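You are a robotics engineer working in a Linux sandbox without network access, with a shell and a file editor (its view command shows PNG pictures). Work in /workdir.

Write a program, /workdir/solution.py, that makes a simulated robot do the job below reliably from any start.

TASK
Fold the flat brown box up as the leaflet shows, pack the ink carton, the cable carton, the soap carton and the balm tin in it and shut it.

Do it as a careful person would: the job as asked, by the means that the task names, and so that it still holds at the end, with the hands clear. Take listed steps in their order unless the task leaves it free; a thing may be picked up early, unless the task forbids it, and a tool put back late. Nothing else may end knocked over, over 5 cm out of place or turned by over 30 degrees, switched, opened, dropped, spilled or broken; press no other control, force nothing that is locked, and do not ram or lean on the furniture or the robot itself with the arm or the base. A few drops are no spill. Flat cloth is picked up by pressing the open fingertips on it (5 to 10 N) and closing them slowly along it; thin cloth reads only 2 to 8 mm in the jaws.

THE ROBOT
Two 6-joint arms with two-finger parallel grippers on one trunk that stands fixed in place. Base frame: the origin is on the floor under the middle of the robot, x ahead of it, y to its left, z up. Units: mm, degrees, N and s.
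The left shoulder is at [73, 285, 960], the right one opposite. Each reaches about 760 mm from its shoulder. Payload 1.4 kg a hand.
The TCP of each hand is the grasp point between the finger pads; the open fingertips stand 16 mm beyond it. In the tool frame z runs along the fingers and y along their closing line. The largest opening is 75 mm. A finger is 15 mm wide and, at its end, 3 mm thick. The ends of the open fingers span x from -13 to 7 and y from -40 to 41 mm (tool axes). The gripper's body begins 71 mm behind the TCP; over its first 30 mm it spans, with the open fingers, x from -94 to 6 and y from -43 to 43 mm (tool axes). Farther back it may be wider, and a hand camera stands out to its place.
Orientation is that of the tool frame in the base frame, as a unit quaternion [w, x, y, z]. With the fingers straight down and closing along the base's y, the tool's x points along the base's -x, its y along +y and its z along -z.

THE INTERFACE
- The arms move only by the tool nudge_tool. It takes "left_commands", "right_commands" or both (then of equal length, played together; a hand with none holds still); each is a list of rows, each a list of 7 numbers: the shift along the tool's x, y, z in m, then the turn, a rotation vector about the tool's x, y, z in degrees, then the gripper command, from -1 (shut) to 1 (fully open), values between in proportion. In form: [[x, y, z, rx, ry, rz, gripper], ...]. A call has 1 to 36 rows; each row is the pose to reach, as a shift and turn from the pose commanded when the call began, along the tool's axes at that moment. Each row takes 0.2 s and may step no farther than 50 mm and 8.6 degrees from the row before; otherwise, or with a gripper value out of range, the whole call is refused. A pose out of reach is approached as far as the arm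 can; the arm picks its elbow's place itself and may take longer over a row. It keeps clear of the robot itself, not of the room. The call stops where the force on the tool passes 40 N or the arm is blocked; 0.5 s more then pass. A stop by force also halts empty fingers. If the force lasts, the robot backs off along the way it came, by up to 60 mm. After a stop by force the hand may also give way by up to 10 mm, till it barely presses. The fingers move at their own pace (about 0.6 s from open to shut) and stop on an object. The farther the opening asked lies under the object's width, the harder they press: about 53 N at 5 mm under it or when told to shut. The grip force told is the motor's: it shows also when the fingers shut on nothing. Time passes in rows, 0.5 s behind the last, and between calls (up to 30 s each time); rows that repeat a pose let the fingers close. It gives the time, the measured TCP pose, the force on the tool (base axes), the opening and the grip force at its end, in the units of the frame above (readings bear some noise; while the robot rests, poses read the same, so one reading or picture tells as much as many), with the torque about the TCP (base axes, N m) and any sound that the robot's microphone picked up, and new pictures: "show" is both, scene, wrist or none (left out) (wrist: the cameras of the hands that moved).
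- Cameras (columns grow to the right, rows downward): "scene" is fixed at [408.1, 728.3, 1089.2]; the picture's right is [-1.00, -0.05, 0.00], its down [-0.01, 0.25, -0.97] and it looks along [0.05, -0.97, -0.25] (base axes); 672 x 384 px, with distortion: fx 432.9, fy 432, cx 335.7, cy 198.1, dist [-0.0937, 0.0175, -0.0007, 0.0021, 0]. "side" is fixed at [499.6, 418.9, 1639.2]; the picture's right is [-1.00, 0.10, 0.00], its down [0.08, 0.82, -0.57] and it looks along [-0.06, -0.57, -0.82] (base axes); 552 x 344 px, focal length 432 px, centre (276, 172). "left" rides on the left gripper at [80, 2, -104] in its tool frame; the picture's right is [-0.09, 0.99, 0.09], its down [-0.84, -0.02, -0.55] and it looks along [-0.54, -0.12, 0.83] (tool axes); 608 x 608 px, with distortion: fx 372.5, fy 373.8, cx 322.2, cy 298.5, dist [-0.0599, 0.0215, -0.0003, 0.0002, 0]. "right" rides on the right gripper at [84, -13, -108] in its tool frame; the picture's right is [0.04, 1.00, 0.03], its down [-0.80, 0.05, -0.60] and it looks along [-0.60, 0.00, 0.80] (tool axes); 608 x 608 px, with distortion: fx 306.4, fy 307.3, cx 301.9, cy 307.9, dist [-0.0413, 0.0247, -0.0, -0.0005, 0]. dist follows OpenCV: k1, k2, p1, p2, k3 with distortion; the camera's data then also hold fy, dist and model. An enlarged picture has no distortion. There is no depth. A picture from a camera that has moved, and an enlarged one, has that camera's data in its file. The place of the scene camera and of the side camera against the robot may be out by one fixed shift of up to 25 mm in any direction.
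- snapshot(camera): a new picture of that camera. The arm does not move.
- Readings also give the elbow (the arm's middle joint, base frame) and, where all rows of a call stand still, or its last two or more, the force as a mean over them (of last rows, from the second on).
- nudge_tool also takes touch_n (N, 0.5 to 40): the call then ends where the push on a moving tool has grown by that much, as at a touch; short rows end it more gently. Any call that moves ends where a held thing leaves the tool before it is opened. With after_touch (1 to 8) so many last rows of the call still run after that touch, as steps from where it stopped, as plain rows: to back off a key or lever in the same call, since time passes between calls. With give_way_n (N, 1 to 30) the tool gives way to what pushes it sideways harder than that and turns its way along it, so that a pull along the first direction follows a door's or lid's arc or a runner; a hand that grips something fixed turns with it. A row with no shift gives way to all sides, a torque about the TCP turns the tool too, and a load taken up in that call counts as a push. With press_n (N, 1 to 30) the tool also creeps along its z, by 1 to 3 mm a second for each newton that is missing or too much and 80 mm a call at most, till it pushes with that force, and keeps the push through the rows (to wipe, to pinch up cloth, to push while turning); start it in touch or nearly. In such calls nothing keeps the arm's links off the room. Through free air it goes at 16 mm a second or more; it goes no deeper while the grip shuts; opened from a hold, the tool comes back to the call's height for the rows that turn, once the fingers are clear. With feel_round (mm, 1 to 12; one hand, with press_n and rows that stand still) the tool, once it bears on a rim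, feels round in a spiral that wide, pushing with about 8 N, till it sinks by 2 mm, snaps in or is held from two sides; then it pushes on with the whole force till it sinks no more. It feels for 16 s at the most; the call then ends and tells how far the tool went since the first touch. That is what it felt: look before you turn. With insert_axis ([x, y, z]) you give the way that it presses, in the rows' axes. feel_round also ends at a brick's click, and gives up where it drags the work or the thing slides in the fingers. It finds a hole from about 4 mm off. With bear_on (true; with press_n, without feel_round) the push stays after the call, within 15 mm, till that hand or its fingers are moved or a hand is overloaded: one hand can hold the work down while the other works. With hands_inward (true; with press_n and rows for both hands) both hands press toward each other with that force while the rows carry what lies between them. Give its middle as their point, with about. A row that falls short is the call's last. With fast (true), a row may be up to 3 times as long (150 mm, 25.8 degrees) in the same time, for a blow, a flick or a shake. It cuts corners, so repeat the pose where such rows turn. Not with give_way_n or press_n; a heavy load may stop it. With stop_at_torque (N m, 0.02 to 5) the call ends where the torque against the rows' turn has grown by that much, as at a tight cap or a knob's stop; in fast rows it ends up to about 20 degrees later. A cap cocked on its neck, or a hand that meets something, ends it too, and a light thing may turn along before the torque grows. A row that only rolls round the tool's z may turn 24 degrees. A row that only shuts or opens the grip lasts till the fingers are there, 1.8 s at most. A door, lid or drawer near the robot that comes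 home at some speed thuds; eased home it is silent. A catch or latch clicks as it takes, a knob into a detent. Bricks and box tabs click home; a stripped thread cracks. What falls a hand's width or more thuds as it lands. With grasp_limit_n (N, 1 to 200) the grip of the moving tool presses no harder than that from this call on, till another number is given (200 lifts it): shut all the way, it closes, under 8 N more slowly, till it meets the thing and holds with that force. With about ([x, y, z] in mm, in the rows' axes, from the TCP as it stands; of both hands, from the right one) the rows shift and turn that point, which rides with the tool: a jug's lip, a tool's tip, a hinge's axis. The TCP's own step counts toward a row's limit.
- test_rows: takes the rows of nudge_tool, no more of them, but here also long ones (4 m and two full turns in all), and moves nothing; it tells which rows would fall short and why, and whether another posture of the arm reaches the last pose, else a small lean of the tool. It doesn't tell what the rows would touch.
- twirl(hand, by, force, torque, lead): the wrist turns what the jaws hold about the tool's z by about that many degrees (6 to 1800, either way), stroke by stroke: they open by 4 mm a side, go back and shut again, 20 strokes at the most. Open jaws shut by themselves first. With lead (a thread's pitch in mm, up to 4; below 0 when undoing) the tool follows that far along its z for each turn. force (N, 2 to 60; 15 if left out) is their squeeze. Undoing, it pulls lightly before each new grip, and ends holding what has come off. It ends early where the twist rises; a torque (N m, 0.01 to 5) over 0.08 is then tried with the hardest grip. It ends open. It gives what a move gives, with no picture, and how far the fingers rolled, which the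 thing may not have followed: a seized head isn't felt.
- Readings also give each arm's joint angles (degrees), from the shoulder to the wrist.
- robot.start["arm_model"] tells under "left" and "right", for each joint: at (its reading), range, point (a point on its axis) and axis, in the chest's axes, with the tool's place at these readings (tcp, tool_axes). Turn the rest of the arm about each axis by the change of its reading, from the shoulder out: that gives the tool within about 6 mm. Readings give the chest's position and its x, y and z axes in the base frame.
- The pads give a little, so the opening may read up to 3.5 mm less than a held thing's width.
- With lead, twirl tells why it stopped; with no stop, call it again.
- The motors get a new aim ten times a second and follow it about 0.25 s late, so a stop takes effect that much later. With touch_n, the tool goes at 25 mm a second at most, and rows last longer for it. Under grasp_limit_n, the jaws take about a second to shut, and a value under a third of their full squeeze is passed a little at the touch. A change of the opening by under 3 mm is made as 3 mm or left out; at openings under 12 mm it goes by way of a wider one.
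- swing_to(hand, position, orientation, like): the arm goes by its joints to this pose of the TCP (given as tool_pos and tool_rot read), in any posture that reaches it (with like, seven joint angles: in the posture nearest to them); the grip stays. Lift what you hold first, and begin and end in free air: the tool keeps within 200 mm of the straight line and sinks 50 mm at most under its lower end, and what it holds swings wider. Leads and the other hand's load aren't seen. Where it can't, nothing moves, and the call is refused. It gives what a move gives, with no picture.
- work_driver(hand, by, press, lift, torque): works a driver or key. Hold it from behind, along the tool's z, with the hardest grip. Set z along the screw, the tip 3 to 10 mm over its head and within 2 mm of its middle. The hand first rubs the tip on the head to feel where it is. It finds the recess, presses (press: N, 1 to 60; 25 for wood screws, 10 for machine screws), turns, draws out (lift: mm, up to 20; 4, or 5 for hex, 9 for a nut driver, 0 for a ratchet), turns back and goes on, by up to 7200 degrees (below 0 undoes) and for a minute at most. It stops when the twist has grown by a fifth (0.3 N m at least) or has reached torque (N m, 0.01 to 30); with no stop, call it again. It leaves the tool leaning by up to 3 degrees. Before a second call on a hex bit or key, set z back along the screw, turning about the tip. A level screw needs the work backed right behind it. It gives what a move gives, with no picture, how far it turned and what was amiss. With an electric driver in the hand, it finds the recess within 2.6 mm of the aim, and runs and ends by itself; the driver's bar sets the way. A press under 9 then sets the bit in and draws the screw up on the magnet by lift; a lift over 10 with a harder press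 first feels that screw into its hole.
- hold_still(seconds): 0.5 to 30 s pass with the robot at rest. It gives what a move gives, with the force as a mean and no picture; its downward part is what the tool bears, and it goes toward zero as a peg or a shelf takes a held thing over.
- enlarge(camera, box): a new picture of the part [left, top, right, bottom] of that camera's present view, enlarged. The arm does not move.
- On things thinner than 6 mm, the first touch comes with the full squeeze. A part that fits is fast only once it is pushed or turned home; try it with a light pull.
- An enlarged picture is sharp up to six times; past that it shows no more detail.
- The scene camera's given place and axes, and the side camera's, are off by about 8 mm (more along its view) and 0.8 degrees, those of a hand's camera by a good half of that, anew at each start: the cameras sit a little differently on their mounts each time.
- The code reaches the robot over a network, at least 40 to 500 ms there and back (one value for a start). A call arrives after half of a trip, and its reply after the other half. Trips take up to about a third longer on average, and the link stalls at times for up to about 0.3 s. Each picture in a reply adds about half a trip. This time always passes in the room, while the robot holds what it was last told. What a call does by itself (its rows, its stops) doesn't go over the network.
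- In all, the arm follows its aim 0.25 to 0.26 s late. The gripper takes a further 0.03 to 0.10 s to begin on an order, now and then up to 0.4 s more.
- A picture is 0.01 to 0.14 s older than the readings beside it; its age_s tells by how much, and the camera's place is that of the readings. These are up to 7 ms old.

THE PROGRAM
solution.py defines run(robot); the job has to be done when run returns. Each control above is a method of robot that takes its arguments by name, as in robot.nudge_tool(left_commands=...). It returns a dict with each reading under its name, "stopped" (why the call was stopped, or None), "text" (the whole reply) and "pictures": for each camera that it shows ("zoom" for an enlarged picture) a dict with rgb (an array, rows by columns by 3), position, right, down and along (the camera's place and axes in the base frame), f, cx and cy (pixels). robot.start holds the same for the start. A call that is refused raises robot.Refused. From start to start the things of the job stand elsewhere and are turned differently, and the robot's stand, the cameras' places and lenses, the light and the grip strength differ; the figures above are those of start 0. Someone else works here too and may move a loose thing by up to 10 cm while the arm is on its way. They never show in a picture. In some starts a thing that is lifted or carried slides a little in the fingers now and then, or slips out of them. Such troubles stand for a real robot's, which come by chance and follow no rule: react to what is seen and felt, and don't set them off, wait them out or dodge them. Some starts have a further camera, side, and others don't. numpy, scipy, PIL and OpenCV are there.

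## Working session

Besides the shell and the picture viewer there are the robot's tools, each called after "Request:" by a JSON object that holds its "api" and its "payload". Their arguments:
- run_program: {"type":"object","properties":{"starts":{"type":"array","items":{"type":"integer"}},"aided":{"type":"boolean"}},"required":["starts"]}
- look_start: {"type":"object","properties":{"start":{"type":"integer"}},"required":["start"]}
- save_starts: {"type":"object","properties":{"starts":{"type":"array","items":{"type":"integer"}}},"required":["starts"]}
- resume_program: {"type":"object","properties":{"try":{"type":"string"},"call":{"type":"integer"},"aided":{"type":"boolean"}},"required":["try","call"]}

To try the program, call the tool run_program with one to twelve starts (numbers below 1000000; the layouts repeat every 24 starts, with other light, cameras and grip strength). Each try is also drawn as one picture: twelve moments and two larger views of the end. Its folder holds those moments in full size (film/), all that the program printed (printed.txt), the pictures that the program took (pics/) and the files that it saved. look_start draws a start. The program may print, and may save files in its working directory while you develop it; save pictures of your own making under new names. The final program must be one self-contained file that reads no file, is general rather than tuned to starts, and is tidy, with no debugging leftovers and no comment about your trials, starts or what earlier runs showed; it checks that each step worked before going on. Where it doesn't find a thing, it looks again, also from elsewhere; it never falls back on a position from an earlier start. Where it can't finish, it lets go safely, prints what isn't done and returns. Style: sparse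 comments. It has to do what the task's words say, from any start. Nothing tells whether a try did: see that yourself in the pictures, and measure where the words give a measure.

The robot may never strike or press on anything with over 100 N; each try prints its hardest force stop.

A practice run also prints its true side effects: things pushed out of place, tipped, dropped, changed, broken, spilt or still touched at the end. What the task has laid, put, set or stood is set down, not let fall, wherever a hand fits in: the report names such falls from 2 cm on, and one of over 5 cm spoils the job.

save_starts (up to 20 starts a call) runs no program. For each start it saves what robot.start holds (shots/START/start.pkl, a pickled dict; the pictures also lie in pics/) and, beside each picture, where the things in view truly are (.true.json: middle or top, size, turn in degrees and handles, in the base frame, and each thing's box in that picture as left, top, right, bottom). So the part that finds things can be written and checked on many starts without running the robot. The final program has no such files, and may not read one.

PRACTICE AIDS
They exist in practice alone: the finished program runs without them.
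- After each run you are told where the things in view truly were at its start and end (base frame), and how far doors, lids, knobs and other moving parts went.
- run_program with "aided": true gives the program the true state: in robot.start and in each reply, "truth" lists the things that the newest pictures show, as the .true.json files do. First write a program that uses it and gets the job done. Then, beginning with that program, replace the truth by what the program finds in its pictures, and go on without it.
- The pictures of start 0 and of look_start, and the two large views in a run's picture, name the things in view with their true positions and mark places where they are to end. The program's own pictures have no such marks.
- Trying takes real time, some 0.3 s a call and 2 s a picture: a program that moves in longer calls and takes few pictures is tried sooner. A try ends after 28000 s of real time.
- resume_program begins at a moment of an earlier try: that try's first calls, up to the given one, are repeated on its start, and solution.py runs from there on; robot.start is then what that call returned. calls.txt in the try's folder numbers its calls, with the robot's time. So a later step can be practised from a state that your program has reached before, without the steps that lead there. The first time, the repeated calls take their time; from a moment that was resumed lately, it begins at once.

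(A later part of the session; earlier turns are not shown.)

View /tmp/m.png

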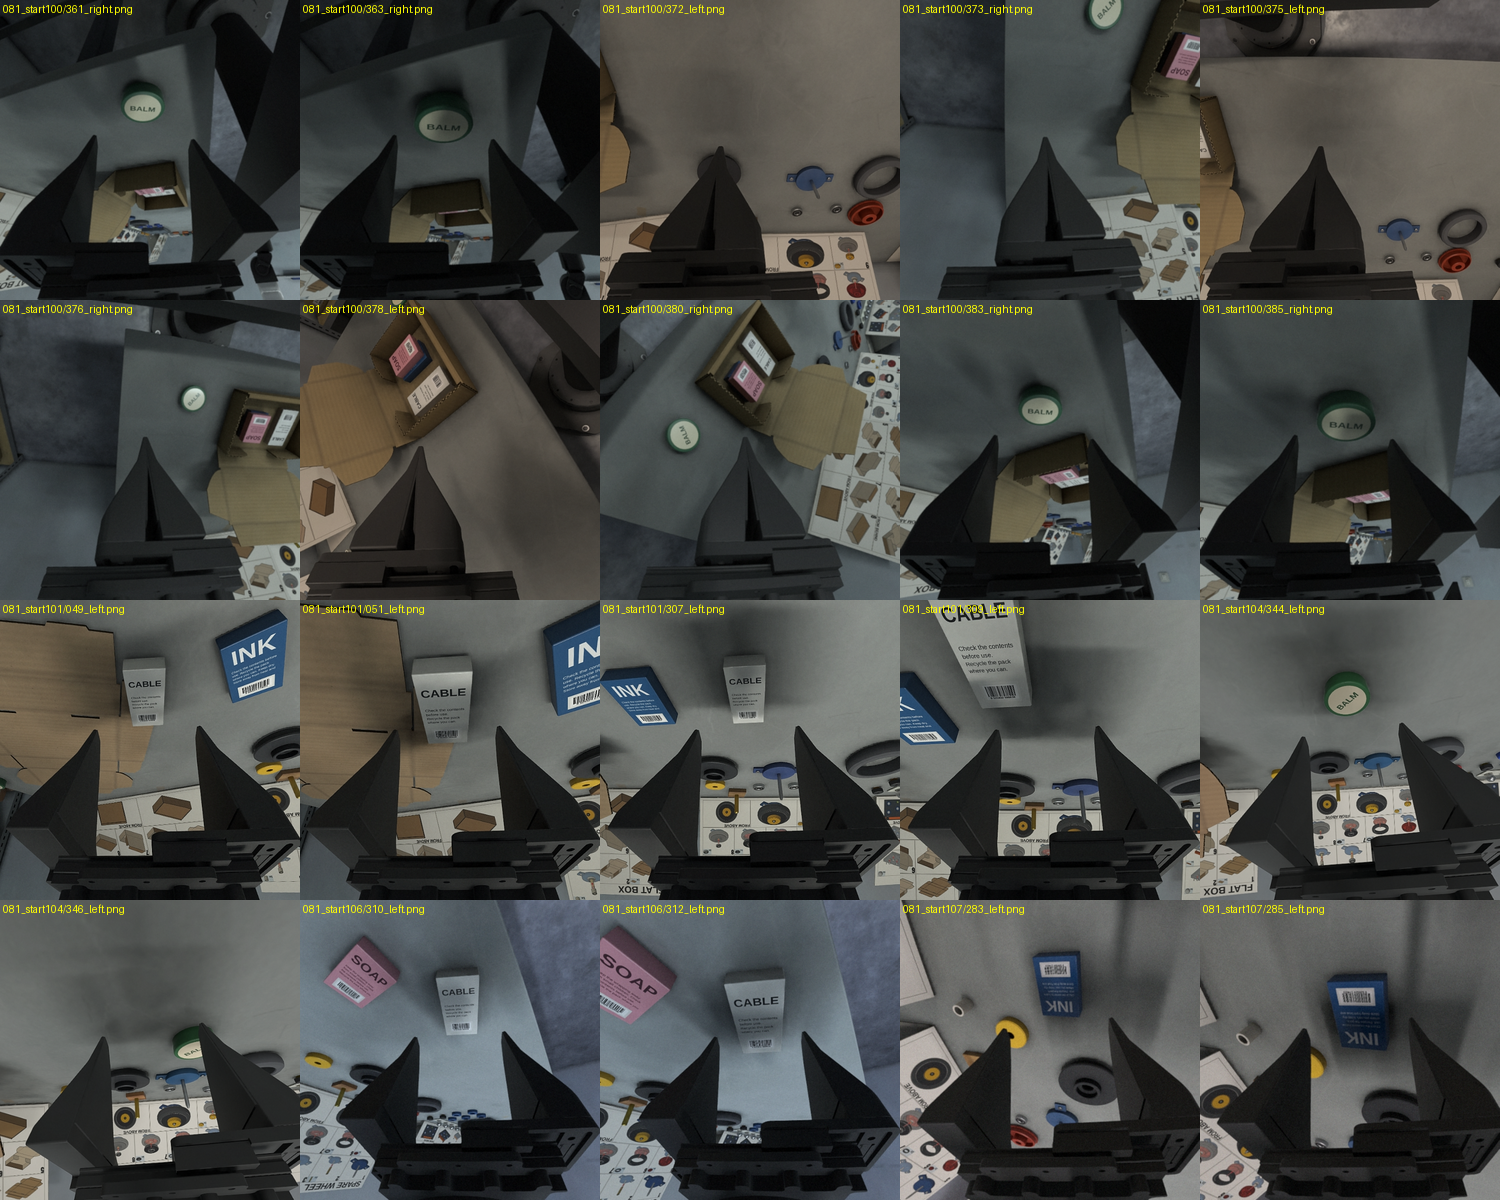

